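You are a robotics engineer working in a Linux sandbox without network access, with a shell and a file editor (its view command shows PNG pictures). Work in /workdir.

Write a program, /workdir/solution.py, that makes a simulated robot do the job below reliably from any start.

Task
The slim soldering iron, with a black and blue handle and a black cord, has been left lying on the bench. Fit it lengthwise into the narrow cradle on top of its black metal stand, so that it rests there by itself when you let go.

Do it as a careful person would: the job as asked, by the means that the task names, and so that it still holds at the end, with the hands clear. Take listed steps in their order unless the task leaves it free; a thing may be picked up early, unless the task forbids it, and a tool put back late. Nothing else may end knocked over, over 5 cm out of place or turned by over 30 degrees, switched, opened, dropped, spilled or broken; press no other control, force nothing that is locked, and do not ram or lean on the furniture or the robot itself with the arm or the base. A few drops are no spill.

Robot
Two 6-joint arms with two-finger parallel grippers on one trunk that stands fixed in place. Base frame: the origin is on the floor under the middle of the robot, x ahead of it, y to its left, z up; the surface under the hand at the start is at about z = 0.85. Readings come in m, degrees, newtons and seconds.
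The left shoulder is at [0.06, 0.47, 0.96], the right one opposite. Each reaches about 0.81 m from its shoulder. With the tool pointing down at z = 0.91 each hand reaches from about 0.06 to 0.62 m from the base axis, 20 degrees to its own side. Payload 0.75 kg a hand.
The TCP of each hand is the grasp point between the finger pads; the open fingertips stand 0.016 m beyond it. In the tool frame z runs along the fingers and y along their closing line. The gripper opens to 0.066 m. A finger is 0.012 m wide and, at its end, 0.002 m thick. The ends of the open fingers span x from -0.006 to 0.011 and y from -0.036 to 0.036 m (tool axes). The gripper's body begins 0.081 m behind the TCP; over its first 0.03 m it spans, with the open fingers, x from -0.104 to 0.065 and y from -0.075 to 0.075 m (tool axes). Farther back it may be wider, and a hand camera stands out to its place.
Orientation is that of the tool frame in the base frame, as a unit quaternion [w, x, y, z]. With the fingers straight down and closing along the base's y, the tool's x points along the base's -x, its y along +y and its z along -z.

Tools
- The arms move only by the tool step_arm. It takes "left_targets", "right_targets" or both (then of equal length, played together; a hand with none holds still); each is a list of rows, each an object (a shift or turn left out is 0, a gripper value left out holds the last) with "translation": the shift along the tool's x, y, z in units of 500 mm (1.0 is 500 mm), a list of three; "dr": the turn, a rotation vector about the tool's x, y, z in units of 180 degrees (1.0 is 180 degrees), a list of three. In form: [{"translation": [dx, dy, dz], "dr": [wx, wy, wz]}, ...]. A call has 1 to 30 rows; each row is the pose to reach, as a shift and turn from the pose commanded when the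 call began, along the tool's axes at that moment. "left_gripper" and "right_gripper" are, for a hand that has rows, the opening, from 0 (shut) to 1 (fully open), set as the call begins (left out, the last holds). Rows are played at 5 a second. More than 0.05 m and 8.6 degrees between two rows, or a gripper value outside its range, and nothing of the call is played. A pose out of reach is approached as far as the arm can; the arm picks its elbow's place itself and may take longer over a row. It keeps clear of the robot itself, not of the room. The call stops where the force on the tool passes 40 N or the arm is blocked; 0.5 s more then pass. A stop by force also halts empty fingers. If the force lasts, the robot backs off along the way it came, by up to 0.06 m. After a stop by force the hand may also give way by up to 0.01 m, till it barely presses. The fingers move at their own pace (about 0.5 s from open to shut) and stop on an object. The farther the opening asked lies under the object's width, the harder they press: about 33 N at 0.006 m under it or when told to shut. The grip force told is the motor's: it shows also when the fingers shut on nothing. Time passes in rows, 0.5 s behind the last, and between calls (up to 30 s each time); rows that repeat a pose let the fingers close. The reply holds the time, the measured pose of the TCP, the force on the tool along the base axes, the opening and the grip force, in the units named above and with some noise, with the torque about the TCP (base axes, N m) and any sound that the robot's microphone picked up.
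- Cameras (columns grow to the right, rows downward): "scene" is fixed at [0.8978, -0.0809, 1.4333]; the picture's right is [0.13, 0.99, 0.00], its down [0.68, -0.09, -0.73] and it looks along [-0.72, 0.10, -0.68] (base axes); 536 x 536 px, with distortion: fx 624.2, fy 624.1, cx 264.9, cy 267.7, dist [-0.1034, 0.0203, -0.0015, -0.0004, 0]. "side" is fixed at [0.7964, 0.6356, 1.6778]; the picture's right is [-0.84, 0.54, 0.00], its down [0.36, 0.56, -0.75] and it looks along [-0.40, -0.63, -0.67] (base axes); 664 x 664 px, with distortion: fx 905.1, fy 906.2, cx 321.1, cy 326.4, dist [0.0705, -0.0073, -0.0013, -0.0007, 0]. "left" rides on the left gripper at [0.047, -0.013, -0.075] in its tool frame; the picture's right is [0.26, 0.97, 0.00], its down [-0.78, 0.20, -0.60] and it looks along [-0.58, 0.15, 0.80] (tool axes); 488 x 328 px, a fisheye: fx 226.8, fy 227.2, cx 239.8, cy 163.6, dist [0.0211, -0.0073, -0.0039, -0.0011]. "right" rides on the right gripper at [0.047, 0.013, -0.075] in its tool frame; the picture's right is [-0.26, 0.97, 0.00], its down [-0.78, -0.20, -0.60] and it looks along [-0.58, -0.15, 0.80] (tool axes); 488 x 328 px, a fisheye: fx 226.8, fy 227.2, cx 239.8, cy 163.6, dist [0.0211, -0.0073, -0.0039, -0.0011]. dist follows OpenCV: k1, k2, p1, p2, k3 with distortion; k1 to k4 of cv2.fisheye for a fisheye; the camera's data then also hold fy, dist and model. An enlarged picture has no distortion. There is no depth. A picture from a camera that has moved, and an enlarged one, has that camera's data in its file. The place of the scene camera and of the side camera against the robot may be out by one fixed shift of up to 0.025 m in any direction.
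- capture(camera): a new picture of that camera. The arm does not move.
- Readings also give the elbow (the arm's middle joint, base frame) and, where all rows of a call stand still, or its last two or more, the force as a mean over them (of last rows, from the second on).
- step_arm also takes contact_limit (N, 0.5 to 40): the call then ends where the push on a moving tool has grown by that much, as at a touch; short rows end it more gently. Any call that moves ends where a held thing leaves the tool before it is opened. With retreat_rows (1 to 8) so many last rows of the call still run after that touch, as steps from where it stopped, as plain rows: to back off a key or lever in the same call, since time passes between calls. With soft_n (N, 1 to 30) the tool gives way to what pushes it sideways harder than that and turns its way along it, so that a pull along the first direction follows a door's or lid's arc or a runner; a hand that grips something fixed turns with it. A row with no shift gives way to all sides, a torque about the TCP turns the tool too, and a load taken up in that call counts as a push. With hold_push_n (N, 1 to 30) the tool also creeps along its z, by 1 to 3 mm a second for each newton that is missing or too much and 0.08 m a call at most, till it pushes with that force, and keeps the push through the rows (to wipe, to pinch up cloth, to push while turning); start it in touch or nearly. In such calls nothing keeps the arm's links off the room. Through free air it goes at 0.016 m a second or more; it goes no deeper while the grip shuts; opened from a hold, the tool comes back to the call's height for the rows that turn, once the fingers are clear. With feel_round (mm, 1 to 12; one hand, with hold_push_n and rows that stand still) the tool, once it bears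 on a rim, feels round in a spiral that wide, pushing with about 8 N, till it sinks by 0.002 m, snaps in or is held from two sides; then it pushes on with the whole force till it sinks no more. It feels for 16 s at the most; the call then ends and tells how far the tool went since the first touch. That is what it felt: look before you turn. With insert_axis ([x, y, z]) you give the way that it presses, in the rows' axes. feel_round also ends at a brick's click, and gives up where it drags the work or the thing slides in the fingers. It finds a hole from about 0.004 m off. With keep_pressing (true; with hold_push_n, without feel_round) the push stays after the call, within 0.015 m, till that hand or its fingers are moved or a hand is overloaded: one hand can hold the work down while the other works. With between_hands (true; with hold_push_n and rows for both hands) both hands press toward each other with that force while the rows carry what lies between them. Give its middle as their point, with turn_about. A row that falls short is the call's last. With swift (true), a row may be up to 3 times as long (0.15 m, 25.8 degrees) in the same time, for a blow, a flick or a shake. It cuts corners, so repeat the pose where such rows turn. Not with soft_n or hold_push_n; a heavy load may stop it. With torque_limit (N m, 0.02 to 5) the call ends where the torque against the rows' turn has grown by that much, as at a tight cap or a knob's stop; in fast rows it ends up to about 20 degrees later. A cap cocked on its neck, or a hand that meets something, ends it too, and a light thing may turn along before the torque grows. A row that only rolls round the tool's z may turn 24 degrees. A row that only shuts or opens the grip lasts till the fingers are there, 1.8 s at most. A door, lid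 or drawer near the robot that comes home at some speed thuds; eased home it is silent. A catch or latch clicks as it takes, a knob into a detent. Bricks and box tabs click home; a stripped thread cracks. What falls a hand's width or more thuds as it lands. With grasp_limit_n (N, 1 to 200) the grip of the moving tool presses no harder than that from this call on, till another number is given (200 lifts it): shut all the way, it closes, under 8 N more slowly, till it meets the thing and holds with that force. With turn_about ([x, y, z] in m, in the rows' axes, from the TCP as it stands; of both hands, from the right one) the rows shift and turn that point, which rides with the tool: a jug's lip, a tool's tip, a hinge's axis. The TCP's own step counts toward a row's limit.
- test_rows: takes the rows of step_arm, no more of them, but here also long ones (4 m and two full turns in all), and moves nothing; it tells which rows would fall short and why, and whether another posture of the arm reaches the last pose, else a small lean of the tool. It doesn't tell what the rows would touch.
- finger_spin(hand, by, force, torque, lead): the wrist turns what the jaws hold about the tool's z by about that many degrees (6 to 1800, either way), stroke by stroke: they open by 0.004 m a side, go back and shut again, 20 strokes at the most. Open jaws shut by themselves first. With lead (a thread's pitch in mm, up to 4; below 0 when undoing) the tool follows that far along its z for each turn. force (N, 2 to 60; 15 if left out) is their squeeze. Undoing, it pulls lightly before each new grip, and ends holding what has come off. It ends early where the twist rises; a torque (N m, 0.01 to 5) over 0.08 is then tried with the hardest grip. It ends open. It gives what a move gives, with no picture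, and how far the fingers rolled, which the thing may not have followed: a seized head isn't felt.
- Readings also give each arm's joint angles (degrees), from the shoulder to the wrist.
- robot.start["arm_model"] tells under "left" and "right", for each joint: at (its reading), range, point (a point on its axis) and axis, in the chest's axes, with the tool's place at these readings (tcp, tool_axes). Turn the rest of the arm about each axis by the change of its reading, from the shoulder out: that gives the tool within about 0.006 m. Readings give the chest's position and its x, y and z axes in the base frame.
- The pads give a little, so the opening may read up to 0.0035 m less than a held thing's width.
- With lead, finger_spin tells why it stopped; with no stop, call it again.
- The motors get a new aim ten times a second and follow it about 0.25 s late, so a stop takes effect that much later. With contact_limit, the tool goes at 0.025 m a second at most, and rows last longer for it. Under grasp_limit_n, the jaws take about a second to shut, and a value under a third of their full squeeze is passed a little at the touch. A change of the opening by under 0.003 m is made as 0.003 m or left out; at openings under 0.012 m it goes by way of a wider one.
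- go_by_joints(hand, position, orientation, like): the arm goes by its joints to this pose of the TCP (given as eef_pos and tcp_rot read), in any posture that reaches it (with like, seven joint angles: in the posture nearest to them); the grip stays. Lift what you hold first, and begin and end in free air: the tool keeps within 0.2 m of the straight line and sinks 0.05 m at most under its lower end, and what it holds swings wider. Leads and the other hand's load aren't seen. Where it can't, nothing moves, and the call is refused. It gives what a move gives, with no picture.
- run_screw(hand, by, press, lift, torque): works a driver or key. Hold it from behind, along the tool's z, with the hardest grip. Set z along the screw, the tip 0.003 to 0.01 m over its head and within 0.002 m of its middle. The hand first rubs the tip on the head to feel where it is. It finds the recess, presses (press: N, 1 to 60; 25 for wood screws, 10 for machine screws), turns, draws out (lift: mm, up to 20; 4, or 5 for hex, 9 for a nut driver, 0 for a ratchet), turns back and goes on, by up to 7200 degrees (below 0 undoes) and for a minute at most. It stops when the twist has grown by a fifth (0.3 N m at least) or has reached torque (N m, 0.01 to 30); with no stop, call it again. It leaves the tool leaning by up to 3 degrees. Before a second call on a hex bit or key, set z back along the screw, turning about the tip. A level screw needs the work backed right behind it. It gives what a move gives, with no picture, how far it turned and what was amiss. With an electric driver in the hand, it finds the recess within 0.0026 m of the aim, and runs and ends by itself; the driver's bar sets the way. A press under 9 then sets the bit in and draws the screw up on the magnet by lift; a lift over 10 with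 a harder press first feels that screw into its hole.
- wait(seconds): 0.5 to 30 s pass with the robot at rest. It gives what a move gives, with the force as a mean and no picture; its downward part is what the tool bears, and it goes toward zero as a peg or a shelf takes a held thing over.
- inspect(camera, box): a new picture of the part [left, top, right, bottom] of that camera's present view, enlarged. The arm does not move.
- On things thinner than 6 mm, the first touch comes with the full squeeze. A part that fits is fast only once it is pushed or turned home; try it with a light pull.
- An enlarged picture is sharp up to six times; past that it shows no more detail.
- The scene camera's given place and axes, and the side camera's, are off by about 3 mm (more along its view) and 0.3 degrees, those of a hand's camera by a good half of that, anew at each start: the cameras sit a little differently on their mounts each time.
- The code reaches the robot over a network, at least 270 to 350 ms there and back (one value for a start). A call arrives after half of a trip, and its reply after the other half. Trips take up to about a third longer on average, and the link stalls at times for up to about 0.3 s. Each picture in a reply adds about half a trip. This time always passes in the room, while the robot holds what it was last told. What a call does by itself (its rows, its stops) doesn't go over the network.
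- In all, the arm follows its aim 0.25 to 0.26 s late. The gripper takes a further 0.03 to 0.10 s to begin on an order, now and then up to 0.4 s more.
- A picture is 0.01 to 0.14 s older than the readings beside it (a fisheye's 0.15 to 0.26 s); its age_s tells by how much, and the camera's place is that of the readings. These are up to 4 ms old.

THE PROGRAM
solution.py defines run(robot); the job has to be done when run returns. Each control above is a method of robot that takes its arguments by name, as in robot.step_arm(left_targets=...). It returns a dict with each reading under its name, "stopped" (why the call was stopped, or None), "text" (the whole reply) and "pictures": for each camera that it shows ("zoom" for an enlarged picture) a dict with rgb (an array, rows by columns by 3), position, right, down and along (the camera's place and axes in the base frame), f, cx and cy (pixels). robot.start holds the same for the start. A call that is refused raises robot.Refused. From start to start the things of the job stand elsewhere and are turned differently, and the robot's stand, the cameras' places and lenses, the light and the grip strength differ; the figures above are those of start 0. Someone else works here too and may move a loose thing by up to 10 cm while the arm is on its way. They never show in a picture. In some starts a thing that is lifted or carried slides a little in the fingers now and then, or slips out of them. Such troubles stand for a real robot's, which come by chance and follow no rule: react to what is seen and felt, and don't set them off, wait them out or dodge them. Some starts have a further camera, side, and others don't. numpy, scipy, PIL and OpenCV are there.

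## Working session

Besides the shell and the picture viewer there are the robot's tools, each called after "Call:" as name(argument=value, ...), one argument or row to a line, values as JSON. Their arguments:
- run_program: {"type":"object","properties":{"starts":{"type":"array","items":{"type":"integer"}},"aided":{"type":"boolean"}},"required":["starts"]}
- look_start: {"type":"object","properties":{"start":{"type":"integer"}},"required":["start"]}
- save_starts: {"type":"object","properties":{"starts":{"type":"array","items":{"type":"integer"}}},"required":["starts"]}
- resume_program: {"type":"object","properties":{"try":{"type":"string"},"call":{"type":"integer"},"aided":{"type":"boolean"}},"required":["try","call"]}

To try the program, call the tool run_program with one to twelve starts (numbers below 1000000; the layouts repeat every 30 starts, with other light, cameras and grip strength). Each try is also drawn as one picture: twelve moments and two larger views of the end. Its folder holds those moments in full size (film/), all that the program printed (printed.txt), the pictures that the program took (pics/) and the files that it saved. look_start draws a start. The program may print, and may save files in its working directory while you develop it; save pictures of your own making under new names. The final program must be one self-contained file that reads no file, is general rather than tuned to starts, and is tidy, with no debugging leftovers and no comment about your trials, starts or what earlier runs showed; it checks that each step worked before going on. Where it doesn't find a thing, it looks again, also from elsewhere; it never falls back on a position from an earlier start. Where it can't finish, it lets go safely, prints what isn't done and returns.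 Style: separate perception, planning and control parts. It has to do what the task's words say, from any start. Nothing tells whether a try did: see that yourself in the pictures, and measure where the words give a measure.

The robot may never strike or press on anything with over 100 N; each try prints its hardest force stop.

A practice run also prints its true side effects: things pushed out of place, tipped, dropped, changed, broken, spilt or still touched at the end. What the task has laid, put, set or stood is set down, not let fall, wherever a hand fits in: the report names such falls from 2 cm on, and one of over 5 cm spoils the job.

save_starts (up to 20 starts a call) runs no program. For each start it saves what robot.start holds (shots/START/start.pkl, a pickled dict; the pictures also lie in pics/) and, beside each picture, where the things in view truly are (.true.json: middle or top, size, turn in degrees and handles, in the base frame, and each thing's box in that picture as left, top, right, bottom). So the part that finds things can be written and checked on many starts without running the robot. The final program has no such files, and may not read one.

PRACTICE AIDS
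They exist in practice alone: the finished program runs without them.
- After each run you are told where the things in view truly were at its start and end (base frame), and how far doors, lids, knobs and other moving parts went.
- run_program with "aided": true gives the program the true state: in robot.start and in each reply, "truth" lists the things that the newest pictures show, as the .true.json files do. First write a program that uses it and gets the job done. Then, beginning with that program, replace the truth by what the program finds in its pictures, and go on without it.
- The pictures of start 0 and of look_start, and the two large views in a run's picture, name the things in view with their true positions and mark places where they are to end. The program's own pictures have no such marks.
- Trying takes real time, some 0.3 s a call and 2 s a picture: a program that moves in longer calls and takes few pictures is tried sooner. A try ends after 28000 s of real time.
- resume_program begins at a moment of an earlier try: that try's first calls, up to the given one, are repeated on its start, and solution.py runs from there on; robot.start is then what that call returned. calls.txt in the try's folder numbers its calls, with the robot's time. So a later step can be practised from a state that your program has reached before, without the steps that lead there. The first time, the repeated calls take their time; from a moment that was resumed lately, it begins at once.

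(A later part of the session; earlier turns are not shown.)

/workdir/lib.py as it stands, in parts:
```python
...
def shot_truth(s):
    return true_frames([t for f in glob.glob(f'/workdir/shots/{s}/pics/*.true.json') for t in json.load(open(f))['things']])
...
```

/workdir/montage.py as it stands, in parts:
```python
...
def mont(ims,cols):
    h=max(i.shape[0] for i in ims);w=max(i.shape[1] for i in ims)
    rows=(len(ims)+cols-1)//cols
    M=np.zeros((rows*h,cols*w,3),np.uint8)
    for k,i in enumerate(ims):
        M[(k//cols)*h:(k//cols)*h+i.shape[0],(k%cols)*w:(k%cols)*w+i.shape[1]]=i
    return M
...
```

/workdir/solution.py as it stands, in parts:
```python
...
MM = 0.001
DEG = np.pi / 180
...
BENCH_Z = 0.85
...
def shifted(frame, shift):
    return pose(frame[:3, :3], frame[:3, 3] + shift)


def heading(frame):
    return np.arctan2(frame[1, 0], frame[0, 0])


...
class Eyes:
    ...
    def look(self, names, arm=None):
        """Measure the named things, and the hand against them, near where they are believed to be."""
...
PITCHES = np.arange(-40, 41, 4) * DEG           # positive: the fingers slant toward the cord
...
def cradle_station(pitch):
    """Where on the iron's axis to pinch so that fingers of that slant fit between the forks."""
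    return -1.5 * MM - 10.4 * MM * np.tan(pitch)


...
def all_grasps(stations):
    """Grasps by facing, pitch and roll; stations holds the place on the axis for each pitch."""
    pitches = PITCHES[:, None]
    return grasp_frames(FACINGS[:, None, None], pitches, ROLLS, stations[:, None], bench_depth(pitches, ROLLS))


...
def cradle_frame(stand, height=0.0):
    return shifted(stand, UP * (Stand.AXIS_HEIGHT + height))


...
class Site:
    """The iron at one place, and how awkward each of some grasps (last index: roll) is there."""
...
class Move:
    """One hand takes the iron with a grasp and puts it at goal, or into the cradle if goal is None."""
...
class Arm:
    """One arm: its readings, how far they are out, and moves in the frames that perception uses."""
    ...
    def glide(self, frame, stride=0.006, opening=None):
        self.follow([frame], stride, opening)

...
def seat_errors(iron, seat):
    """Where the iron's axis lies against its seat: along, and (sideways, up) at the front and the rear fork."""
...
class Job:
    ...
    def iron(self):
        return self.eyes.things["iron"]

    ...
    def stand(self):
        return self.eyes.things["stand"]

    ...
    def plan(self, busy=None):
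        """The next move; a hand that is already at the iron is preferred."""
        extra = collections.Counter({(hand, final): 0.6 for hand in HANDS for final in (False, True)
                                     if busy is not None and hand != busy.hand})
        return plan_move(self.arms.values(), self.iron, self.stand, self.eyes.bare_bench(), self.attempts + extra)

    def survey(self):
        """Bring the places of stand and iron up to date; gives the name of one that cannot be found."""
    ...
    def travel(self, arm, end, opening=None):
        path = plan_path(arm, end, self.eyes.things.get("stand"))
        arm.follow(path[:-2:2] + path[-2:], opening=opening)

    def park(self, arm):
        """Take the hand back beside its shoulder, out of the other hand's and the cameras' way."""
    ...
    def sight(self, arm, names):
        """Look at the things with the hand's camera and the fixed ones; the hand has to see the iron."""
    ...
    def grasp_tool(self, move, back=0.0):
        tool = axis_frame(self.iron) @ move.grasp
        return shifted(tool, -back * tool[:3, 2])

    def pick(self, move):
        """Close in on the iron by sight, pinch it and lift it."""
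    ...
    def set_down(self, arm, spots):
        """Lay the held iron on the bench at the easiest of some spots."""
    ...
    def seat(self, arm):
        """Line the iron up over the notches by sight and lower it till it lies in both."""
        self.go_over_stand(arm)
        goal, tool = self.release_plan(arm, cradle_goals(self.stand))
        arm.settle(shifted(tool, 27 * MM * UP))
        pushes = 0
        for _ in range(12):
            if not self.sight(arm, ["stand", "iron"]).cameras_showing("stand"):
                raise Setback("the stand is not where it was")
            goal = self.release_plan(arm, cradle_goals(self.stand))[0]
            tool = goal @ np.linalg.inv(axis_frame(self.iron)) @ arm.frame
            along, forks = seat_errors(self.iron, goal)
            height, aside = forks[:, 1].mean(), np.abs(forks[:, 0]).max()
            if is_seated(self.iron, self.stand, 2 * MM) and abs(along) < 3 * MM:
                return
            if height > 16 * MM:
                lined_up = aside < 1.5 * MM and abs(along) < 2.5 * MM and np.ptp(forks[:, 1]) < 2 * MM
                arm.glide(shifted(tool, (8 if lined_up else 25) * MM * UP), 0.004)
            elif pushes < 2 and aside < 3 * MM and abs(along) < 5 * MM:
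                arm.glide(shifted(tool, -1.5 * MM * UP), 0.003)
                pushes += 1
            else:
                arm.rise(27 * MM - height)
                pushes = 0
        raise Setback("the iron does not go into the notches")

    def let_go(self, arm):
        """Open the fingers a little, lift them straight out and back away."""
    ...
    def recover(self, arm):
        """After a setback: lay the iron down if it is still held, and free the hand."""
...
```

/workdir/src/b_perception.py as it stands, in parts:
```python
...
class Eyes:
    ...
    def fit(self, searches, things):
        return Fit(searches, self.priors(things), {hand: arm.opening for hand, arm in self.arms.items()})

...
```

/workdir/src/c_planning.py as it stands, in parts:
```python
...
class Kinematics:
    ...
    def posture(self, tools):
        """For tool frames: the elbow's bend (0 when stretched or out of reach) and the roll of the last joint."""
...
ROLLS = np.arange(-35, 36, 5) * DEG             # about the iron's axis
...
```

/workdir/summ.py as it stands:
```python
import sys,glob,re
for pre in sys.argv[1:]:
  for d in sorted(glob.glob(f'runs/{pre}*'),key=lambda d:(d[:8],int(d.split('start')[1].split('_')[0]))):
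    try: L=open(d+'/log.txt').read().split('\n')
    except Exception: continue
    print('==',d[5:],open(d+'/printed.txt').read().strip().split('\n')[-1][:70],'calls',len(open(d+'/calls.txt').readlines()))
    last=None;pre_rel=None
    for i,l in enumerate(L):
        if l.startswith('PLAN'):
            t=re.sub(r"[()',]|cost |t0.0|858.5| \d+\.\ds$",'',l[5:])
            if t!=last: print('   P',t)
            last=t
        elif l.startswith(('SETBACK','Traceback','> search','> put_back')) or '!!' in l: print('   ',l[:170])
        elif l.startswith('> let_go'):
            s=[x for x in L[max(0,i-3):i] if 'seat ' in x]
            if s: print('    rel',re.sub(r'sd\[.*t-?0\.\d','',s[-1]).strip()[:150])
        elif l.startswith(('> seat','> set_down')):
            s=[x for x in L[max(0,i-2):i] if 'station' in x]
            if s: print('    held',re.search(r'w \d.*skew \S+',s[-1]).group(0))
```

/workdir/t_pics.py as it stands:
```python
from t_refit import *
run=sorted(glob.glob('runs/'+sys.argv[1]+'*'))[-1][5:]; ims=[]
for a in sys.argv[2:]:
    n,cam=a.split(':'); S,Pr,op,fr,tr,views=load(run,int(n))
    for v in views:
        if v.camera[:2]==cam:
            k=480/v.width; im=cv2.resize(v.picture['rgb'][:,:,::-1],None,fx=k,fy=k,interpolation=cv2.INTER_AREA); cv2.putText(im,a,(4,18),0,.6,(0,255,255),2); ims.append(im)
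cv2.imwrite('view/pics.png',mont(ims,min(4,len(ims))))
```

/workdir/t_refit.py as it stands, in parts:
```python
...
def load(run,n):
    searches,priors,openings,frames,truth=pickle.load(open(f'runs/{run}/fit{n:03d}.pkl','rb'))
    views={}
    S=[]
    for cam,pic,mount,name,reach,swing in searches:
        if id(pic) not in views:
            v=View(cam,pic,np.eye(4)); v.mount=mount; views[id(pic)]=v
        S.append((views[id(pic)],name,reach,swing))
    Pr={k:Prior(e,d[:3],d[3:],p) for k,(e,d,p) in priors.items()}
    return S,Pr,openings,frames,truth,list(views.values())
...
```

View /workdir/runs/011_start1/film.png

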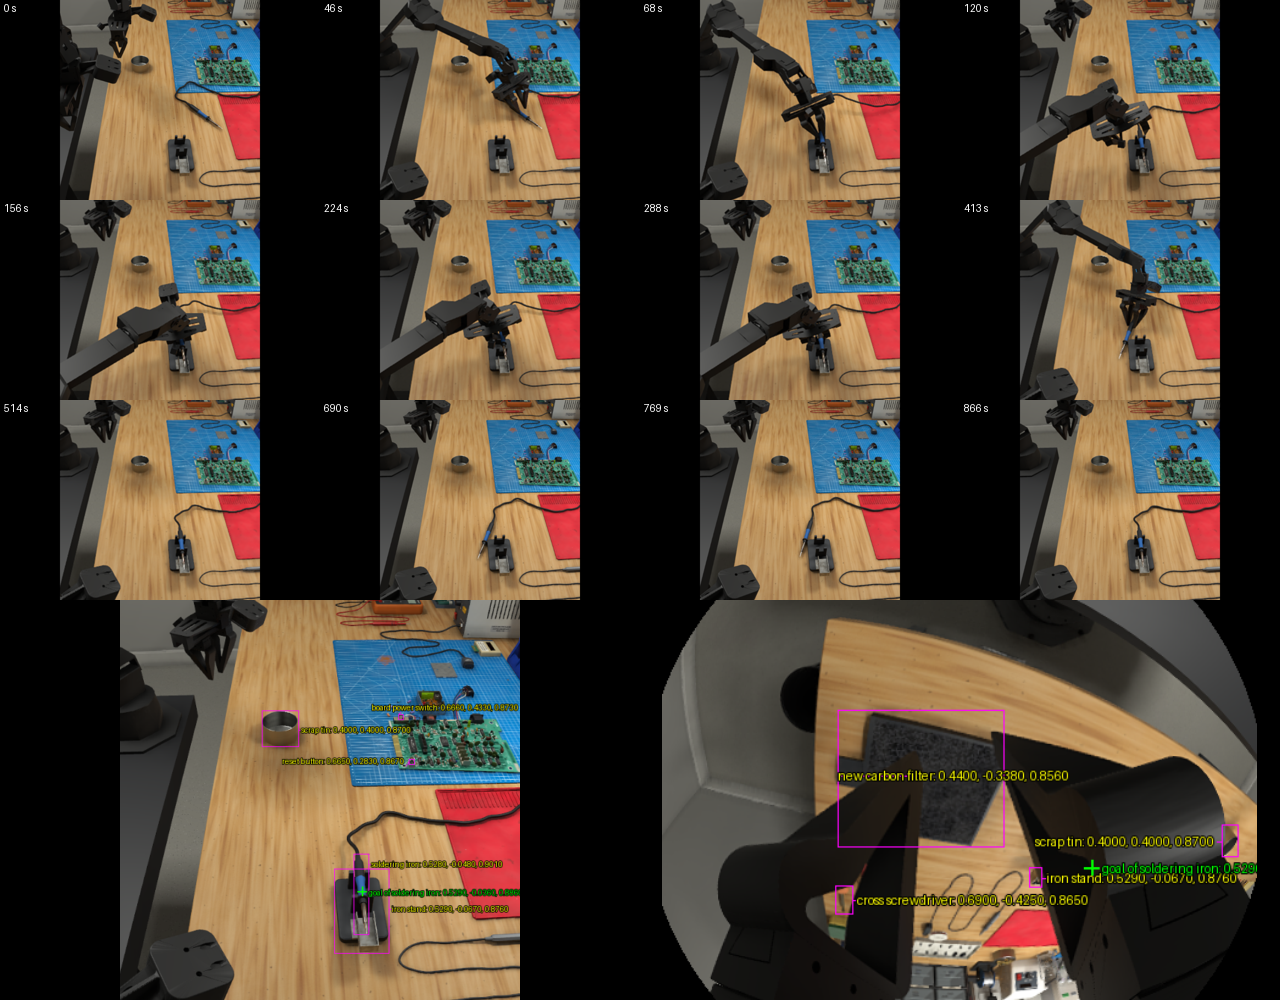

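```bash
cd /workdir && grep -A12 '> survey' runs/011_start1/log.txt | grep -E 'seat |survey' | sed -E 's/sd\[.*t-?0\.[0-9]//' | cut -c1-200 | head -40; grep -n 'PLAN' -B1 runs/011_start1/log.txt | grep fit | cut -c1-120 | head -30; grep -A12 '> survey' runs/011_start3/log.txt | grep -E 'seat |survey' | sed -E 's/sd\[.*t-?0\.[0-9]//' | cut -c1-200
```

```text
> survey c2
> survey c54
     seat -3.6 y[0.9 1. ] z[8.8 1.2]  TRUE -3.6 y[1. 1.] z7.7 st-90
     seat -3.5 y[0.9 1. ] z[8.9 1.2]  TRUE -3.6 y[1. 1.] z7.7 st-90
> survey c102
     seat -3.5 y[0.9 0.9] z[7.6 1. ]  TRUE -3.6 y[1. 1.] z6.7 st-90
     seat -3.5 y[0.9 0.9] z[7.6 1. ]  TRUE -3.6 y[1. 1.] z6.7 st-90
> survey c145
     seat -4.0 y[1.  1.1] z[4.2 0.6]  TRUE -3.7 y[1. 1.] z3.7 st-90
     seat -4.0 y[1.  1.1] z[4.2 0.6]  TRUE -3.7 y[1. 1.] z3.7 st-90
> survey c194
     seat -3.8 y[0.6 0.7] z[8.5 1.2]  TRUE -3.7 y[1. 1.] z6.7 st-90
     seat -3.8 y[0.6 0.7] z[8.3 1. ]  TRUE -3.7 y[1. 1.] z6.7 st-90
> survey c235
     seat -70.6 y[-146.  -102.9] z[-17.5 -18.4]  TRUE -63.0 y[-63.5 -47.5] z-34.3 st-90
     seat -70.6 y[-146.  -102.9] z[-17.5 -18.4]  TRUE -63.0 y[-63.5 -47.5] z-34.3 st-90
> survey c289
     seat -0.2 y[-0.1  1. ] z[5.8 0.8]  TRUE 0.4 y[-0.1  0.7] z4.7 st-90
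     seat -0.2 y[-0.1  1. ] z[5.7 0.7]  TRUE 0.4 y[-0.1  0.7] z4.7 st-90
> survey c340
     seat -4.0 y[-0.1  0.8] z[9.5 0.5]  TRUE -5.6 y[0.8 1.6] z8.7 st-90
     seat -4.9 y[0.  0.8] z[10.6  1. ]  TRUE -5.6 y[0.8 1.6] z8.7 st-90
> survey c381
     seat -70.9 y[-147.2 -102.6] z[-17.2 -17.7]  TRUE -63.5 y[-66.7 -48.9] z-34.3 st-89
     seat -70.9 y[-147.2 -102.6] z[-17.2 -17.7]  TRUE -63.5 y[-66.7 -48.9] z-34.3 st-89
> survey c425
     seat -75.5 y[-158.6 -113.5] z[-34.8 -35. ]  TRUE -71.8 y[-62.6 -48.3] z-34.3 st-89
     seat -75.4 y[-158.6 -113.5] z[-34.8 -35. ]  TRUE -71.8 y[-62.6 -48.3] z-34.3 st-89
> survey c484
     seat -3.2 y[-1.1  0.8] z[9.2 1. ]  TRUE -3.6 y[-1.7  0.6] z7.7 st-89
     seat -3.3 y[-1.1  0.8] z[9.1 1. ]  TRUE -3.6 y[-1.7  0.6] z7.7 st-89
10- fit6 c12 t8 sc.st=0.89/0.75 sc.ir=0.90/0.85 si.st=0.74/0.56 si.ir=0.95/0.80
268- fit78 c246 t428 sc.st=0.89/0.75 sc.ir=0.87/0.86 si.st=0.72/0.57 si.ir=0.97/0.93
425- fit120 c392 t686 sc.st=0.90/0.77 sc.ir=0.87/0.87 si.st=0.71/0.57 si.ir=0.96/0.88
466- fit130 c436 t765 sc.st=0.90/0.76 sc.ir=0.89/0.80 si.st=0.72/0.59 si.ir=0.94/0.90
> survey c2
> survey c46
     seat inf y[inf inf] z[inf inf]  TRUE inf y[inf inf] z-35.3 st-90
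     seat inf y[inf inf] z[inf inf]  TRUE inf y[inf inf] z-35.3 st-90
> survey c106
     seat -3.8 y[-0.9  1.1] z[3.4 0.7]  TRUE -3.6 y[-1.3  1. ] z2.7 st-91
     seat -3.8 y[-0.9  1. ] z[3.4 0.7]  TRUE -3.6 y[-1.3  1. ] z2.7 st-91
> survey c150
     seat -1.8 y[-0.8  0.8] z[1.4 0.5]  TRUE -1.1 y[-1.7  0.6] z1.7 st-93
     seat -1.8 y[-0.8  0.8] z[1.5 0.5]  TRUE -1.1 y[-1.7  0.6] z1.7 st-93
```

```bash
cd /workdir && grep -A1 '> survey' runs/011_start1/log.txt | grep fit | cut -c1-20 | tr '\n' ' '; grep -A1 '> survey' runs/011_start3/log.txt | grep fit | cut -c1-20| tr '\n' ' '; grep -A1 '> survey' runs/011_start0/log.txt | grep fit | cut -c1-20| tr '\n' ' '; ls runs/011_start1/film; cat montage.py
```

```text
 fit1 c5 t8 sc.st=0.  fit25 c56 t106 sc.s  fit36 c104 t187 sc.  fit46 c147 t260 sc.  fit56 c196 t346 sc.  fit74 c237 t428 sc.  fit87 c291 t514 sc.  fit98 c342 t599 sc.  fit116 c383 t686 sc  fit126 c427 t765 sc  fit140 c486 t863 sc  fit1 c5 t8 sc.st=0.  fit11 c48 t89 sc.st  fit25 c108 t181 sc.  fit35 c152 t249 sc.  fit1 c5 t9 sc.st=0.  fit12 c48 t87 sc.st  fit25 c106 t173 sc. 00_0s.png
01_46s.png
02_68s.png
03_120s.png
04_156s.png
05_224s.png
06_288s.png
07_413s.png
08_514s.png
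09_690s.png
10_769s.png
11_866s.png
import pickle,numpy as np,cv2,sys
def mont(ims,cols):
    h=max(i.shape[0] for i in ims);w=max(i.shape[1] for i in ims)
    rows=(len(ims)+cols-1)//cols
    M=np.zeros((rows*h,cols*w,3),np.uint8)
    for k,i in enumerate(ims):
        M[(k//cols)*h:(k//cols)*h+i.shape[0],(k%cols)*w:(k%cols)*w+i.shape[1]]=i
    return M
if __name__=='__main__':
  for n,rng in enumerate([range(0,12),range(12,24),range(24,30)]):
    ims=[]
    for s in rng:
        d=pickle.load(open(f'shots/{s}/start.pkl','rb'))
        im=np.ascontiguousarray(d['pictures']['scene']['rgb'][:,:,::-1])
        cv2.putText(im,str(s),(5,25),0,1,(0,255,255),2)
        ims.append(im)
    cv2.imwrite(f'view/scene{n}.jpg',mont(ims,4 if n<2 else 3),[1,92])
```

```bash
cd /workdir && python3 t_pics.py 011_start1 25:sc 36:sc 46:sc 56:sc 25:si 87:sc 98:sc 140:sc
```

```text
(no output)
```

View /workdir/view/pics.png

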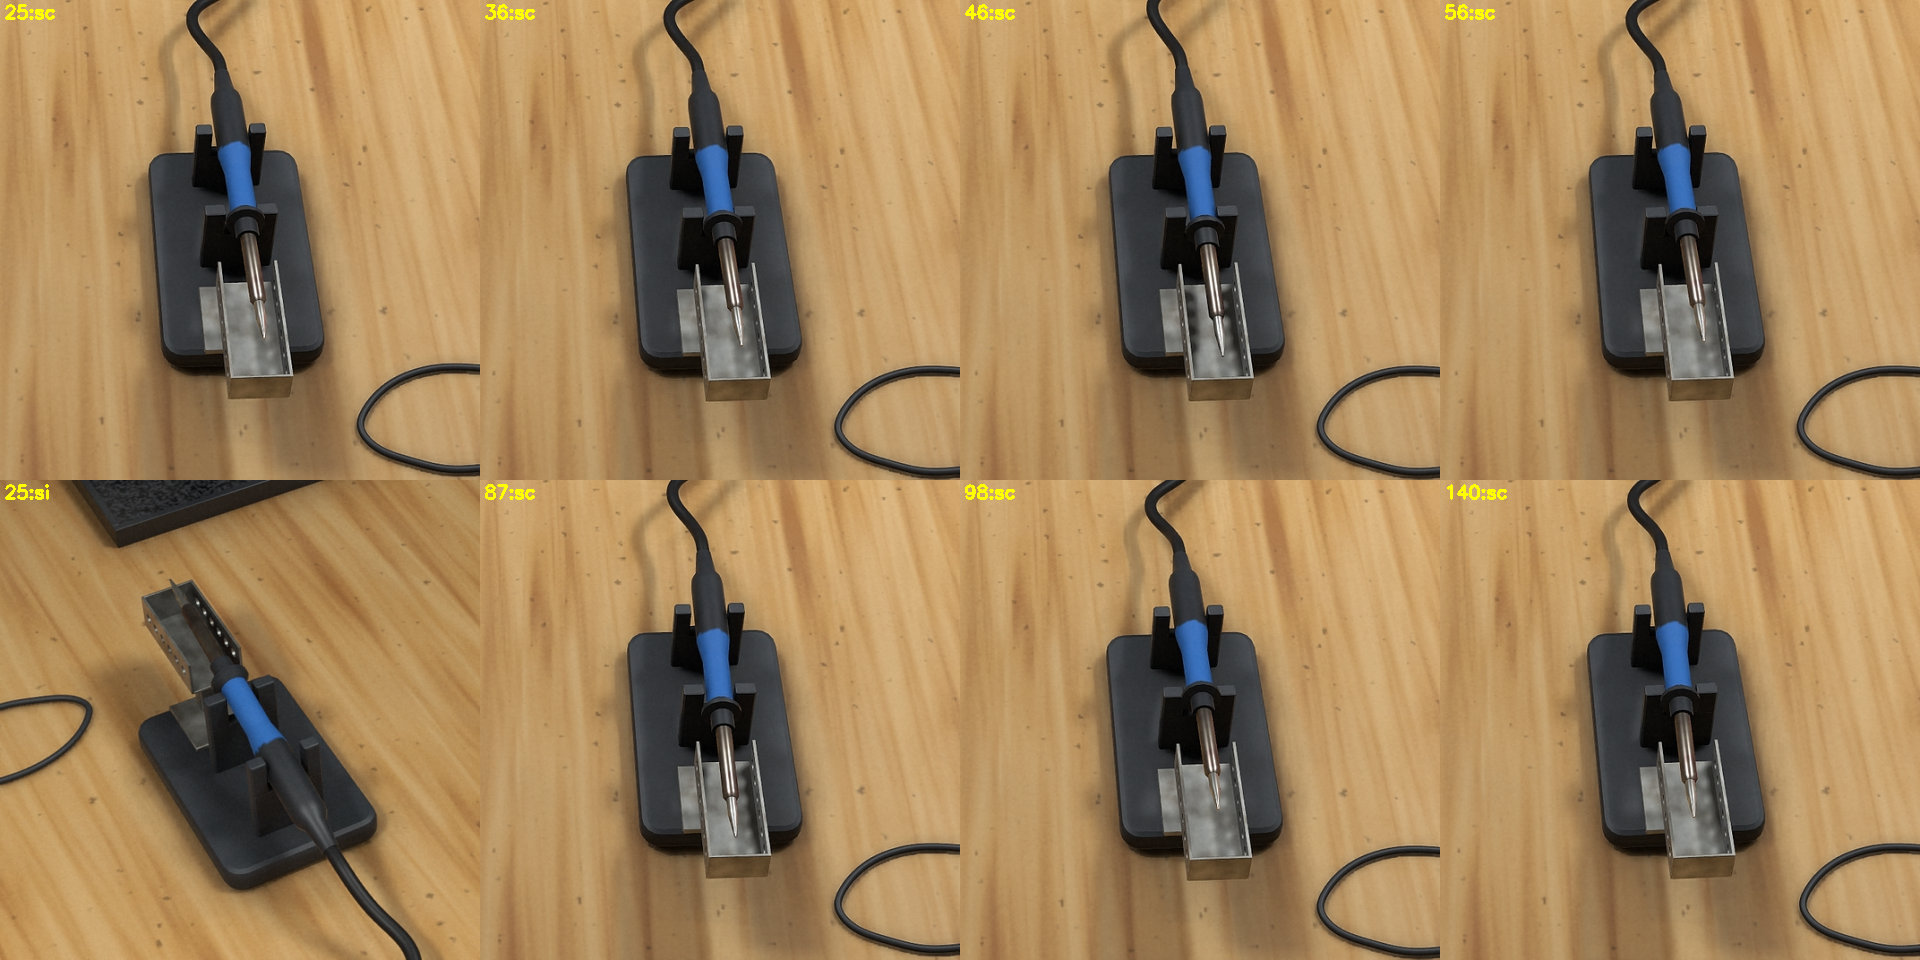

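```bash
cd /workdir && cat > t_film.py <<'E'
import sys,glob,cv2
from montage import mont
ims=[]
for a in sys.argv[2:]:
    run,k=a.split(':'); f=sorted(glob.glob(f'runs/{run}/film/*.png'))[int(k)]
    im=cv2.imread(f); im=cv2.resize(im,(480,480*im.shape[0]//im.shape[1]),interpolation=cv2.INTER_AREA); cv2.putText(im,a,(4,18),0,.6,(0,255,255),2); ims.append(im)
cv2.imwrite('view/pics.png',mont(ims,int(sys.argv[1])))
E
python3 t_film.py 4 011_start0:0 011_start1:0 011_start2:0 011_start3:0 011_start0:11 011_start1:11 011_start2:11 011_start3:11
```

```text
(no output)
```

View /workdir/view/pics.png

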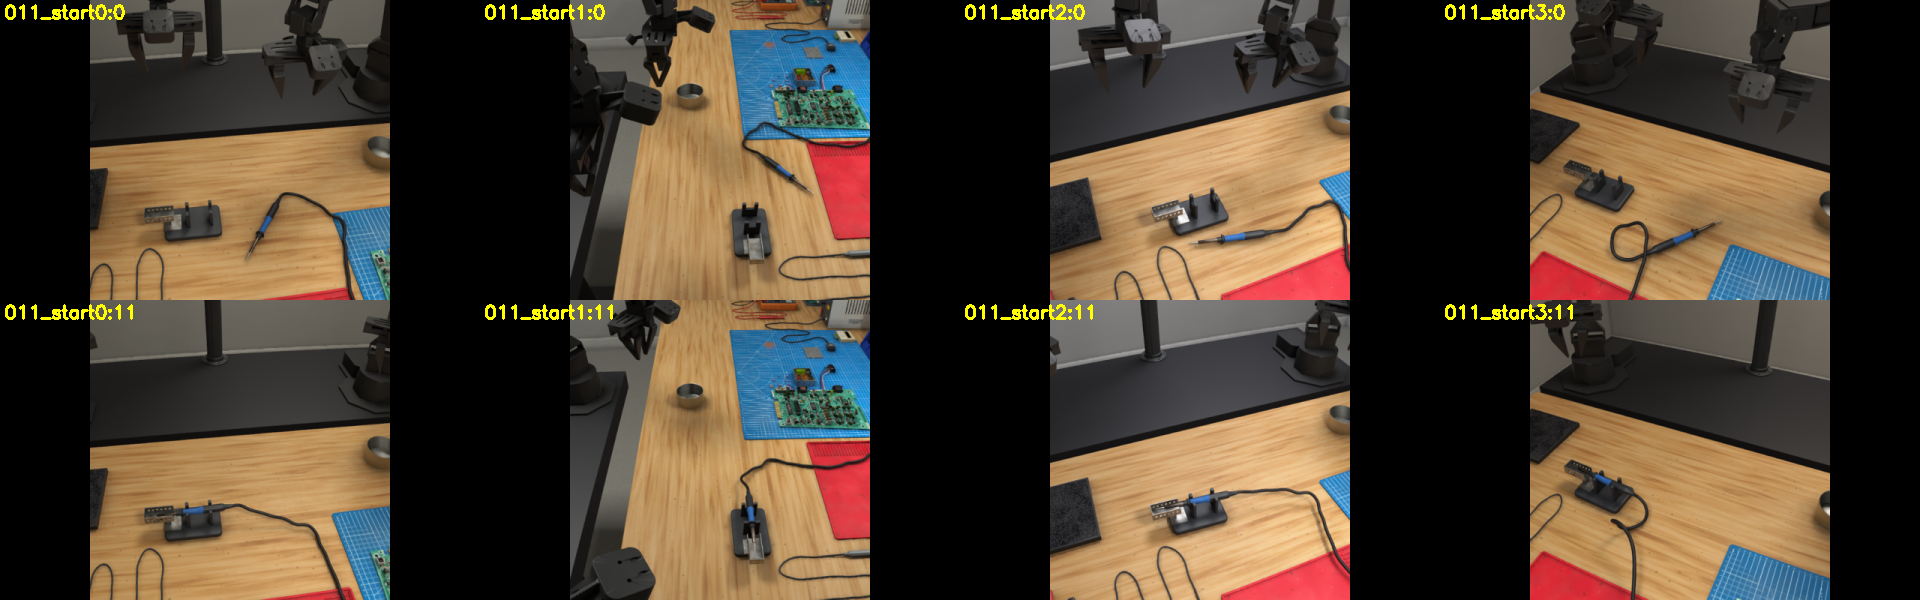

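```bash
cd /workdir && python3 -c "
import json,glob
for t in json.load(open(glob.glob('shots/1/pics/*scene*.true.json')[0]))['things']:
    if 'iron' in t['name']: print(t)
"
cat > src/x_exp.py <<'E'


EXPERIMENTS=[(0,0,0),(0.05,0,0),(0,0,0),(0,0.05,0),(0,0,0),(0.05,0.05,0),(0,0,0),(0,0.03,0.08)]
_over=Job.go_over_stand
def over_(self,arm):
    _over(self,arm)
    ahead,aside,up=self.exp
    here=arm.frame
    if ahead or aside or up:
        to=self.stand[:3,:3]@[ahead,0,up]+[-aside,0,0]
    else:
        to=np.array([0.03,0.05,0])
    with contextlib.suppress(Setback): arm.glide(shifted(here,to),0.012)
    arm.glide(here,0.012)
    self.sight(arm,["stand","iron"])
Job.go_over_stand=over_
def do_(self):
    for arm in self.arms.values(): self.park(arm)
    self.survey()
    todo=list(EXPERIMENTS)
    while todo:
        self.exp=todo[0]; self.attempts.clear()
        move=self.plan()
        if self.iron[2,3]>BENCH_Z+0.025:
            g=all_grasps(cradle_station(PITCHES))
            move=min((Move(a,Site(self.iron,self.stand,g),Site(cradle_frame(self.stand),self.stand,g)) for a in self.arms.values()),key=lambda m:m.cost)
        arm=move.arm
        for other in self.arms.values():
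            if other is not arm: self.park(other)
        try:
            self.travel(arm, self.grasp_tool(move, 75 * MM), Arm.FULL_OPENING); self.sight(arm,["iron"])
            self.pick(move)
            if move.goal is None: self.seat(arm)
            else: self.set_down(arm,[move.goal])
            self.let_go(arm)
        except Setback: self.recover(arm)
        self.park(arm); self.survey()
        if move.goal is None:
            a,f=seat_errors(self.iron,cradle_frame(self.stand)); print(todo.pop(0),arm.hand,f'along {a*1e3:.1f} z',(f[:,1]*1e3).round(1),'stand',(self.stand[:2,3]*1e3).round(),round(heading(self.stand)/DEG))
Job.do=do_
E
cat src/[a-e]_*.py src/x_exp.py src/z_dev.py > solution.py
```

```text
{'name': 'soldering iron', 'centre': [0.628, 0.104, 0.859], 'size': [0.162, 0.017, 0.017], 'yaw': -51.0, 'tilt': 3, 'foot_top_z': [0.849, 0.868], 'box': [339, 274, 436, 346]}
{'name': 'iron cradle', 'top': [0.53, -0.036, 0.886], 'size': [0.1, 0.018], 'yaw': -90.0}
{'name': 'iron stand', 'centre': [0.53, -0.067, 0.876], 'size': [0.143, 0.072, 0.053], 'yaw': -90.0, 'tilt': 0, 'foot_top_z': [0.85, 0.903], 'box': [288, 361, 361, 473]}
{'name': 'iron cord', 'centre': [0.755, 0.222, 0.869], 'corners': [[1.035, 0.202, 0.938], [1.035, 0.202, 0.938], [0.559, 0.255, 0.857], [0.577, 0.166, 0.859]], 'top_z': 0.938, 'box': [307, 217, 544, 278]}
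```

Call:
run_program(
  starts=[1],
  aided=true,
)

```text
start 1: the program ran to its end; ended at 706 s after 424 calls; force stops 0; side effects: none; picture: runs/012_start1/film.png
truly, at the start (base frame, m): soldering iron middle [0.628, 0.104, 0.859], turned -51.0 degrees; iron cradle top [0.53, -0.036, 0.886], turned -90.0 degrees; scrap tin middle [0.4, 0.4, 0.87], turned -90.0 degrees; iron stand middle [0.53, -0.067, 0.876], turned -90.0 degrees; new carbon filter middle [0.44, -0.338, 0.856], turned 0.0 degrees; reset button middle [0.665, 0.283, 0.867], slid to -0.0 (shut 0.0, open 0.002); board power switch middle [0.666, 0.433, 0.873], slid to 0.0 (shut 0.0, open 0.005); iron cord middle [0.755, 0.222, 0.869]
truly, at the end (base frame, m): soldering iron middle [0.531, -0.048, 0.9], turned -90.0 degrees; iron cradle top [0.53, -0.036, 0.886], turned -90.0 degrees; scrap tin middle [0.4, 0.4, 0.87], turned -90.0 degrees; new carbon filter middle [0.44, -0.338, 0.856], turned 0.0 degrees; reset button middle [0.665, 0.283, 0.867], slid to -0.0 (shut 0.0, open 0.002); iron stand middle [0.53, -0.066, 0.876], turned -90.0 degrees; pliers middle [0.681, -0.373, 0.858], turned 0.0 degrees; board power switch middle [0.666, 0.433, 0.873], slid to 0.0 (shut 0.0, open 0.005); cross screwdriver middle [0.69, -0.425, 0.865], turned 0.0 degrees
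truly, parts that move: reset button slides from 0 (shut) to 2 (open) mm: -0 at the start, -0 to -0 on the way, -0 at the end; board power switch slides from 0 (shut) to 5 (open) mm: 0 at the start, 0 to 0 on the way, 0 at the end; temperature dial turns from 0 (shut) to 270 (open) degrees: 0 at the start, 0 to 0 on the way, 0 at the end
(0, 0, 0) left along 0.7 z [5.4 0.8] stand [514. -29.] -90
(0.05, 0, 0) right along -3.4 z [8.3 1. ] stand [513. -29.] -89
(0, 0, 0) right along -4.0 z [4.2 0.8] stand [514. -29.] -90
(0, 0.05, 0) right along -3.5 z [8.1 1. ] stand [514. -29.] -90
(0, 0, 0) right along -4.2 z [3.  0.7] stand [514. -29.] -90
(0.05, 0.05, 0) right along -4.1 z [2.8 0.7] stand [514. -29.] -90
(0, 0, 0) right along -3.5 z [7.7 1. ] stand [514. -29.] -90
(0, 0.03, 0.08) right along -3.5 z [8.4 1.1] stand [514. -29.] -90
The iron rests in its cradle.
```

```bash
cd /workdir && cat > t_roll.py <<'E'
from lib import *
import sys,re
for run in sys.argv[1:]:
  L=open(f'runs/{run}/log.txt').read().split('\n')
  for i,l in enumerate(L):
    if l.startswith('> let_go'):
        a=[int(re.search(r'fit(\d+)',x).group(1)) for x in L[:i] if x.startswith(' fit')][-1]
        o=''
        for n in (a,a+1):
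            S,Pr,op,fr,tr=pickle.load(open(f'runs/{run}/fit{n:03d}.pkl','rb'))
            tilt=-np.arcsin(tr['iron'][2,0]); 
            z=tr['iron'][2,3]+tr['iron'][2,0]*.016-.8933
            pitch=max(0,(z-.0007)/0.041)
            o+=f' | fit{n} tilt {tilt/DEG:4.0f} z {z*1e3:5.1f} roll {np.arccos(min(1,np.cos(tilt)/np.cos(pitch)))/DEG:4.0f} yaw {heading(tr["iron"])/DEG:.0f}'
        print(run,o,' '.join(re.sub(r'.*off',' off',x)[:42] for x in L[i+1:i+2]))
E
python3 t_roll.py 011_start1 012_start1 011_start3 011_start0 010_start7
```

```text
011_start1  | fit24 tilt   21 z   0.7 roll   21 yaw -90 | fit25 tilt   13 z   7.7 roll    9 yaw -90  off [0.2 0.  8.3] 0.6 F[-2  2 -6] el 46 w
011_start1  | fit35 tilt   20 z   0.7 roll   20 yaw -90 | fit36 tilt   13 z   6.7 roll   10 yaw -90  off [-0.2 -0.1 -0.2] 0.4 F[ 1  0 -9] el 5
011_start1  | fit45 tilt   23 z   0.7 roll   23 yaw -89 | fit46 tilt   12 z   3.7 roll   11 yaw -90  off [-0.1 -0.2 -2.6] 0.7 F[-8 -7 -6] el 4
011_start1  | fit55 tilt   13 z   1.7 roll   13 yaw -89 | fit56 tilt   12 z   6.7 roll    9 yaw -90  off [1.1 0.4 2.7] 0.2 F[-1  0 -8] el 54 w
011_start1  | fit73 tilt   12 z -14.3 roll   12 yaw -134 | fit74 tilt    4 z -34.3 roll    4 yaw -110  off [ -5.4   4.5 -23.5] 3.4 F[-9  8 -5] e
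011_start1  | fit86 tilt    2 z   0.7 roll    2 yaw -90 | fit87 tilt   12 z   4.7 roll   11 yaw -91  off [0.6 0.1 2.8] 0.2 F[ 0  1 -8] el 55 w
011_start1  | fit97 tilt   14 z   0.7 roll   14 yaw -90 | fit98 tilt   13 z   8.7 roll    7 yaw -91  off [0.6 0.  0.4] 0.1 F[ 0  1 -8] el 50 w
011_start1  | fit115 tilt    4 z -19.3 roll    4 yaw -134 | fit116 tilt    4 z -34.3 roll    4 yaw -111  off [ -5.9   6.8 -27.3] 3.7 F[-12   7  -3
011_start1  | fit125 tilt   21 z  -5.3 roll   21 yaw -134 | fit126 tilt    5 z -34.3 roll    5 yaw -107  off [ 0.6 -0.1  1.2] 0.2 F[ 0  0 -9] el 5
011_start1  | fit139 tilt   14 z   0.7 roll   14 yaw -89 | fit140 tilt   12 z   7.7 roll    7 yaw -92  off [ 0.1 -0.7  0.5] 0.4 F[ 1  0 -8] el 4
012_start1  | fit28 tilt   21 z   0.7 roll   21 yaw -90 | fit29 tilt   12 z   4.7 roll   11 yaw -90  off [-0.3 -0.9  0.6] 1.0 F[-9 12 -6] el 3
012_start1  | fit39 tilt   11 z   0.7 roll   11 yaw -89 | fit40 tilt   12 z   6.7 roll    9 yaw -90  off [0.5 0.2 1.5] 0.2 F[ 2  2 -8] el 56 w
012_start1  | fit50 tilt   17 z   0.7 roll   17 yaw -90 | fit51 tilt   12 z   3.7 roll   11 yaw -90  off [-1.1  0.7 -1.1] 0.6 F[ 2  2 -9] el 5
012_start1  | fit61 tilt   17 z   0.7 roll   17 yaw -89 | fit62 tilt   12 z   6.7 roll    9 yaw -90  off [-0.6 -0.5 -2.7] 0.5 F[ 2  2 -7] el 4
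012_start1  | fit72 tilt   18 z   1.7 roll   18 yaw -90 | fit73 tilt   12 z   2.7 roll   12 yaw -90  off [-0.5  0.6  1.1] 0.4 F[-1 -1 -8] el 4
012_start1  | fit83 tilt   21 z   0.7 roll   21 yaw -90 | fit84 tilt   13 z   2.7 roll   13 yaw -90  off [0.1 0.9 1.2] 0.3 F[ 1  0 -8] el 47 w
012_start1  | fit94 tilt   21 z   2.7 roll   21 yaw -90 | fit95 tilt   12 z   6.7 roll    9 yaw -90  off [0.  0.6 0.3] 0.3 F[ 0 -1 -9] el 49 w
012_start1  | fit105 tilt   19 z   0.7 roll   19 yaw -89 | fit106 tilt   12 z   6.7 roll    9 yaw -90  off [-1.1  0.1  0.9] 0.3 F[-1  0 -8] el 5
011_start3  | fit10 tilt    6 z  -9.3 roll    6 yaw 158 | fit11 tilt   20 z -35.3 roll   20 yaw 177  off [-3.2 -3.2 -3.8] 0.7 F[ 0  2 -8] el 5
011_start3  | fit24 tilt   28 z   0.7 roll   28 yaw -90 | fit25 tilt   12 z   2.7 roll   12 yaw -94  off [-0.9 -0.7 -2.4] 0.5 F[  1   0 -10] e
011_start3  | fit34 tilt   15 z   0.7 roll   15 yaw -93 | fit35 tilt   18 z   1.7 roll   18 yaw -96  off [ 0.2 -1.  -2.9] 0.5 F[ 1  0 -9] el 6
011_start0  | fit11 tilt    2 z  -2.3 roll    2 yaw -112 | fit12 tilt   11 z -35.3 roll   11 yaw -84  off [-0.3  0.5 -0.6] 0.3 F[ 0 -1 -8] el 6
011_start0  | fit24 tilt    1 z   0.7 roll    1 yaw -88 | fit25 tilt   11 z   0.7 roll   11 yaw -87  off [ 0.  -0.6  0. ] 0.4 F[ 0  0 -8] el 6
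010_start7  | fit12 tilt    6 z  -7.3 roll    6 yaw -135 | fit13 tilt    6 z -34.3 roll    6 yaw -146  off [-2.   1.9 -0.2] 0.3 F[ 3  3 -9] el 8
010_start7  | fit25 tilt   11 z   0.7 roll   11 yaw -90 | fit26 tilt   11 z   1.7 roll   11 yaw -101  off [-0.7 -0.6 -3.2] 0.1 F[  1   0 -10] e
```

```bash
cd /workdir && python3 - <<'E'
p='src/x_exp.py'; s=open(p).read()
s=s[s.index('def do_'):]
s='''

EXPERIMENTS=[-3.6,3,-3.6,3,-4.2,3,-3.6]
AL=[0]
def cradle_station(pitch): return -1.5 * MM - 10.4 * MM * np.tan(pitch) - AL[0]*MM
def cradle_goals(stand): return [(shifted(cradle_frame(stand), stand[:3, 0] * AL[0] * MM), 0)]
'''+s.replace("self.exp=todo[0];","AL[0]=todo[0];").replace("Site(cradle_frame(self.stand),self.stand,g)","Site(cradle_goals(self.stand)[0][0],self.stand,g)")
s=s.replace("Job.do=do_","""            self.robot.wait(seconds=30); self.eyes.look(['stand','iron'])
            a,f=seat_errors(self.iron,cradle_frame(self.stand)); print(f'    later along {a*1e3:.1f} z',(f[:,1]*1e3).round(1))
Job.do=do_""")
open(p,'w').write(s)
E
cat src/[a-e]_*.py src/x_exp.py src/z_dev.py | sed 's/2 \* MM) and abs(along) < 3 \* MM/2 * MM) and abs(along) < 1.2 * MM/' > solution.py
```

```text
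(no output)
```

Call:
run_program(
  starts=[1],
  aided=true,
)

```text
start 1: the program ran to its end; ended at 788 s after 342 calls; force stops 0; side effects: none; picture: runs/013_start1/film.png
truly, at the start (base frame, m): soldering iron middle [0.628, 0.104, 0.859], turned -51.0 degrees; iron cradle top [0.53, -0.036, 0.886], turned -90.0 degrees; scrap tin middle [0.4, 0.4, 0.87], turned -90.0 degrees; iron stand middle [0.53, -0.067, 0.876], turned -90.0 degrees; new carbon filter middle [0.44, -0.338, 0.856], turned 0.0 degrees; reset button middle [0.665, 0.283, 0.867], slid to -0.0 (shut 0.0, open 0.002); board power switch middle [0.666, 0.433, 0.873], slid to 0.0 (shut 0.0, open 0.005); iron cord middle [0.755, 0.222, 0.869]
truly, at the end (base frame, m): soldering iron middle [0.53, -0.047, 0.899], turned -91.0 degrees; iron cradle top [0.53, -0.036, 0.886], turned -90.0 degrees; scrap tin middle [0.4, 0.4, 0.87], turned -90.0 degrees; new carbon filter middle [0.44, -0.338, 0.856], turned 0.0 degrees; reset button middle [0.665, 0.283, 0.867], slid to -0.0 (shut 0.0, open 0.002); board power switch middle [0.666, 0.433, 0.873], slid to 0.0 (shut 0.0, open 0.005); iron stand middle [0.53, -0.067, 0.876], turned -90.0 degrees; pliers middle [0.681, -0.373, 0.858], turned 0.0 degrees
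truly, parts that move: reset button slides from 0 (shut) to 2 (open) mm: -0 at the start, -0 to -0 on the way, -0 at the end; board power switch slides from 0 (shut) to 5 (open) mm: 0 at the start, 0 to 0 on the way, 0 at the end; temperature dial turns from 0 (shut) to 270 (open) degrees: 0 at the start, 0 to 0 on the way, 0 at the end
-3.6 left along -110.6 z [-34.3 -34.3] stand [514. -29.] -90
    later along -110.6 z [-34.2 -34.2]
3 left along -111.8 z [-34.2 -34.2] stand [514. -29.] -90
    later along -111.8 z [-34.2 -34.2]
-3.6 left along -111.0 z [-34.1 -34.2] stand [514. -29.] -90
    later along -111.0 z [-34.1 -34.2]
3 left along -110.5 z [-34.3 -34.3] stand [514. -29.] -90
    later along -110.4 z [-34.3 -34.3]
-4.2 left along -107.3 z [-34.2 -34.3] stand [514. -29.] -90
    later along -107.3 z [-34.2 -34.2]
3 left along -105.8 z [-34.4 -34.4] stand [514. -29.] -90
    later along -105.8 z [-34.4 -34.4]
-3.6 left along -4.7 z [7.3 1. ] stand [514. -29.] -90
    later along -4.7 z [7.3 1. ]
The iron rests in its cradle.
```

```bash
cd /workdir && python3 summ.py 013 | head -40; grep -m1 -B14 -A6 SETBACK runs/013_start1/log.txt | cut -c1-220
```

```text
== 013_start1 The iron rests in its cradle. calls 342
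   P left 2.8 f1 p-24 r5 False
    held w 10.6 station 7.1 y 0.2 depth 6.3 pitch -24.3 skew 0.3
    SETBACK the iron cannot be put there as it is held
    > put_back c43
   P left 4.0 f1 p-28 r0 False
    held w 11.8 station 1.9 y 0.3 depth 6.5 pitch -28.7 skew 0.1
    SETBACK the iron cannot be put there as it is held
    > put_back c88
   P left 2.9 f1 p-16 r0 False
    held w 11.0 station 3.8 y 0.4 depth 7.6 pitch -17.4 skew 0.9
    SETBACK the iron cannot be put there as it is held
    > put_back c134
   P left 4.0 f1 p-28 r0 False
    held w 12.2 station 0.7 y -0.1 depth 7.2 pitch -27.8 skew -0.3
    SETBACK the iron cannot be put there as it is held
    > put_back c176
   P left 2.8 f1 p-16 r0 False
    held w 11.0 station 4.6 y -0.2 depth 8.2 pitch -17.1 skew 0.1
    SETBACK the iron cannot be put there as it is held
    > put_back c221
   P left 3.3 f1 p-16 r-0 False
    held w 11.8 station 2.0 y -0.0 depth 8.0 pitch -15.4 skew 0.6
    SETBACK the iron cannot be put there as it is held
    > put_back c266
   P left 3.2 f1 p-20 r0 False
    held w 11.0 station 5.6 y 0.2 depth 5.5 pitch -20.9 skew 0.0
    rel seat -2.6 y[1.1 1.2] z[ 0.4 -0.3]  TRUE -0.4 y[1. 1.] z0.7 st-90
       l go1 [ 0.  0. 32.] 0.0 off [ -0.9   1.9 -10.2] 1.1 F[-8  4 -7] el 33 wr 157
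       l go1 [ 0.9 -1.9 10.2] 1.1 off [2.  0.  8.2] 0.2 F[-7  5 -5] el 29 wr 157
 fit10 c34 t55 sc.ir=0.85/0.96 si.ir=0.79/1.00 le.ir=0.95/0.94
     iron [601.4 121.3 899.3] y-51.4 t-0.5 err [-15.4   7.7   4.2][-0.9 -0.2  1.5] w 10.6 station 7.1 y 0.2 depth 6.3 pitch -24.3 skew 0.3 TRUE [617.9 113.4 899.8] y-51.0 t-3.0
> seat c34
       l go11 [ -92.6 -146.7   41.3] 43.3 off [ 1.   3.9 -7.1] 0.9 F[-5  6  3] el 34 wr 131
 fit11 c38 t61 sc.st=0.88/0.73 sc.ir=0.97/0.90 si.st=0.68/0.59 si.ir=0.72/0.76 le.st=0.71/0.15 le.ir=0.81/0.73
     iron [513.5 -22.  932.9] y-89.6 t1.9 err [-16.6   7.5   4.2][-3.1  1.3  1.7] w 10.6 station 7.0 y 0.7 depth 5.4 pitch -23.7 skew 0.4
     seat -6.9 y[-0.1 -0.4] z[40.6 39.1] sd[0.2 0.2 0.3] stand [513.9 -28.9 850. ] y-89.9 t-0.1 TRUE -6.4 y[0. 0.] z39.7 st-90
       l go1 [  0.1  -3.6 -12.7] 2.3 off [-0.1 -1.   2.8] 0.3 F[-19  22  -3] el 31 wr 132
       l go1 [ 0.1  1.  -2.8] 0.3 off [-0.6 -0.7  0. ] 0.3 F[ 14 -15   3] el 32 wr 131
 fit12 c43 t68 sc.st=0.88/0.72 sc.ir=0.95/0.81 si.st=0.74/0.74 si.ir=0.61/0.75 le.st=0.67/0.34 le.ir=0.86/0.38
     iron [513.3 -26.  920.2] y-90.0 t0.0 err [-16.6   7.6   3.6][-3.1  1.6  1.7] w 10.6 station 6.8 y 0.4 depth 5.7 pitch -23.4 skew 0.3
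     seat -3.0 y[-0.5 -0.4] z[26.9 26.8] sd[0.2 0.2 0.3] stand [513.8 -28.9 850. ] y-89.9 t-0.1 TRUE -2.3 y[-1. -1.] z26.7 st-90
SETBACK the iron cannot be put there as it is held
> recover c43
> put_back c43
       l go1 [ 0.  0. 30.] 0.0 off [ 0.2 -1.   0.4] 0.2 F[-15  17  -4] el 20 wr 131
> set_down c46
       l go11 [-56.7 108.1 -61.4] 33.4 off [-0.1  0.2  0.3] 0.3 F[ 5 -4  4] el 54 wr 100
 fit13 c50 t78 sc.ir=0.92/0.97 si.irx0.00/0.00 le.ir=0.97/0.94
```

```bash
cd /workdir && cat > t_tab.py <<'E'
from lib import *
import sys
class R: pass
s=int(sys.argv[1])
r=R();r.start=pickle.load(open(f'shots/{s}/start.pkl','rb'));j=Job(r);T=shot_truth(s)
stand=T['stand']; g=all_grasps(cradle_station(PITCHES)); S=Site(cradle_frame(stand),stand,g)
np.set_printoptions(precision=0,linewidth=200)
for arm in j.arms.values():
    t=S.tools.copy(); t[...,2,3]+=.025
    b,w=arm.kinematics.posture(t); print(arm.hand,'rolls',ROLLS[7:]/DEG)
    for k in range(len(PITCHES)):
        if (PITCHES[k]>0)==(arm.hand=='right') and abs(PITCHES[k])>10*DEG:
            sl=slice(7,None) if b[0,k,-1]>b[0,k,0] else slice(7,None,-1)
            print(round(PITCHES[k]/DEG),b[0,k,sl]/DEG,np.round(S.cost[0,k,sl]*10),w[0,k,sl][[0,-1]]/DEG)
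E
python3 t_tab.py 1
```

```text
right rolls [ 0.  5. 10. 15. 20. 25. 30. 35.]
12 [ 0.  0.  0. 22. 33. 41. 47. 53.] [ 2.  2.  3.  4.  5.  8. 12. 17.] [-48. -34.]
16 [ 0.  0. 17. 30. 38. 45. 51. 56.] [ 3.  2.  3.  4.  6.  9. 15. 21.] [-49. -37.]
20 [ 0. 10. 26. 36. 43. 49. 55. 60.] [ 6.  5.  5.  6.  8. 13. 20. 27.] [-50. -41.]
24 [ 0. 22. 33. 40. 47. 53. 58. 63.] [10.  9.  9.  9. 13. 19. 27. 36.] [-51. -47.]
28 [17. 29. 38. 45. 51. 56. 61. 65.] [15. 14. 13. 15. 20. 27. 35. inf] [-55. -55.]
32 [26. 35. 42. 48. 54. 59. 63. 67.] [22. 20. 19. 23. 29. inf inf inf] [-59. -66.]
36 [32. 39. 46. 51. 56. 61. 65. 69.] [inf 28. 25. 28. inf inf inf inf] [-63. -81.]
40 [36. 43. 49. 54. 59. 63. 67. 71.] [inf inf inf inf 35. inf inf inf] [-67. -97.]
left rolls [ 0.  5. 10. 15. 20. 25. 30. 35.]
-40 [ 0.  8. 24. 32. 39. 45. 50. 54.] [inf inf inf inf inf inf inf inf] [-128. -106.]
-36 [ 0.  0. 15. 27. 35. 42. 47. 52.] [inf inf inf inf inf inf inf inf] [-130. -118.]
-32 [ 0.  0.  0. 20. 30. 38. 44. 49.] [21. 22. 23. 27. 32. inf inf inf] [-131. -127.]
-28 [ 0.  0.  0.  7. 24. 33. 40. 46.] [12. 13. 14. 17. 22. 29. 37. inf] [-132. -134.]
-24 [ 0.  0.  0.  0. 14. 27. 35. 42.] [ 6.  6.  8. 11. 15. 21. 29. 39.] [-134. -138.]
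-20 [ 0.  0.  0.  0.  0. 18. 29. 37.] [ 6.  7.  8. 11. 13. 17. 22. 30.] [-135. -142.]
-16 [ 0.  0.  0.  0.  0.  0. 21. 30.] [ 6.  7.  8. 10. 13. 16. 20. 24.] [-135. -144.]
-12 [ 0.  0.  0.  0.  0.  0.  0. 22.] [ 6.  6.  8. 10. 12. 15. 19. 23.] [-136. -144.]
```

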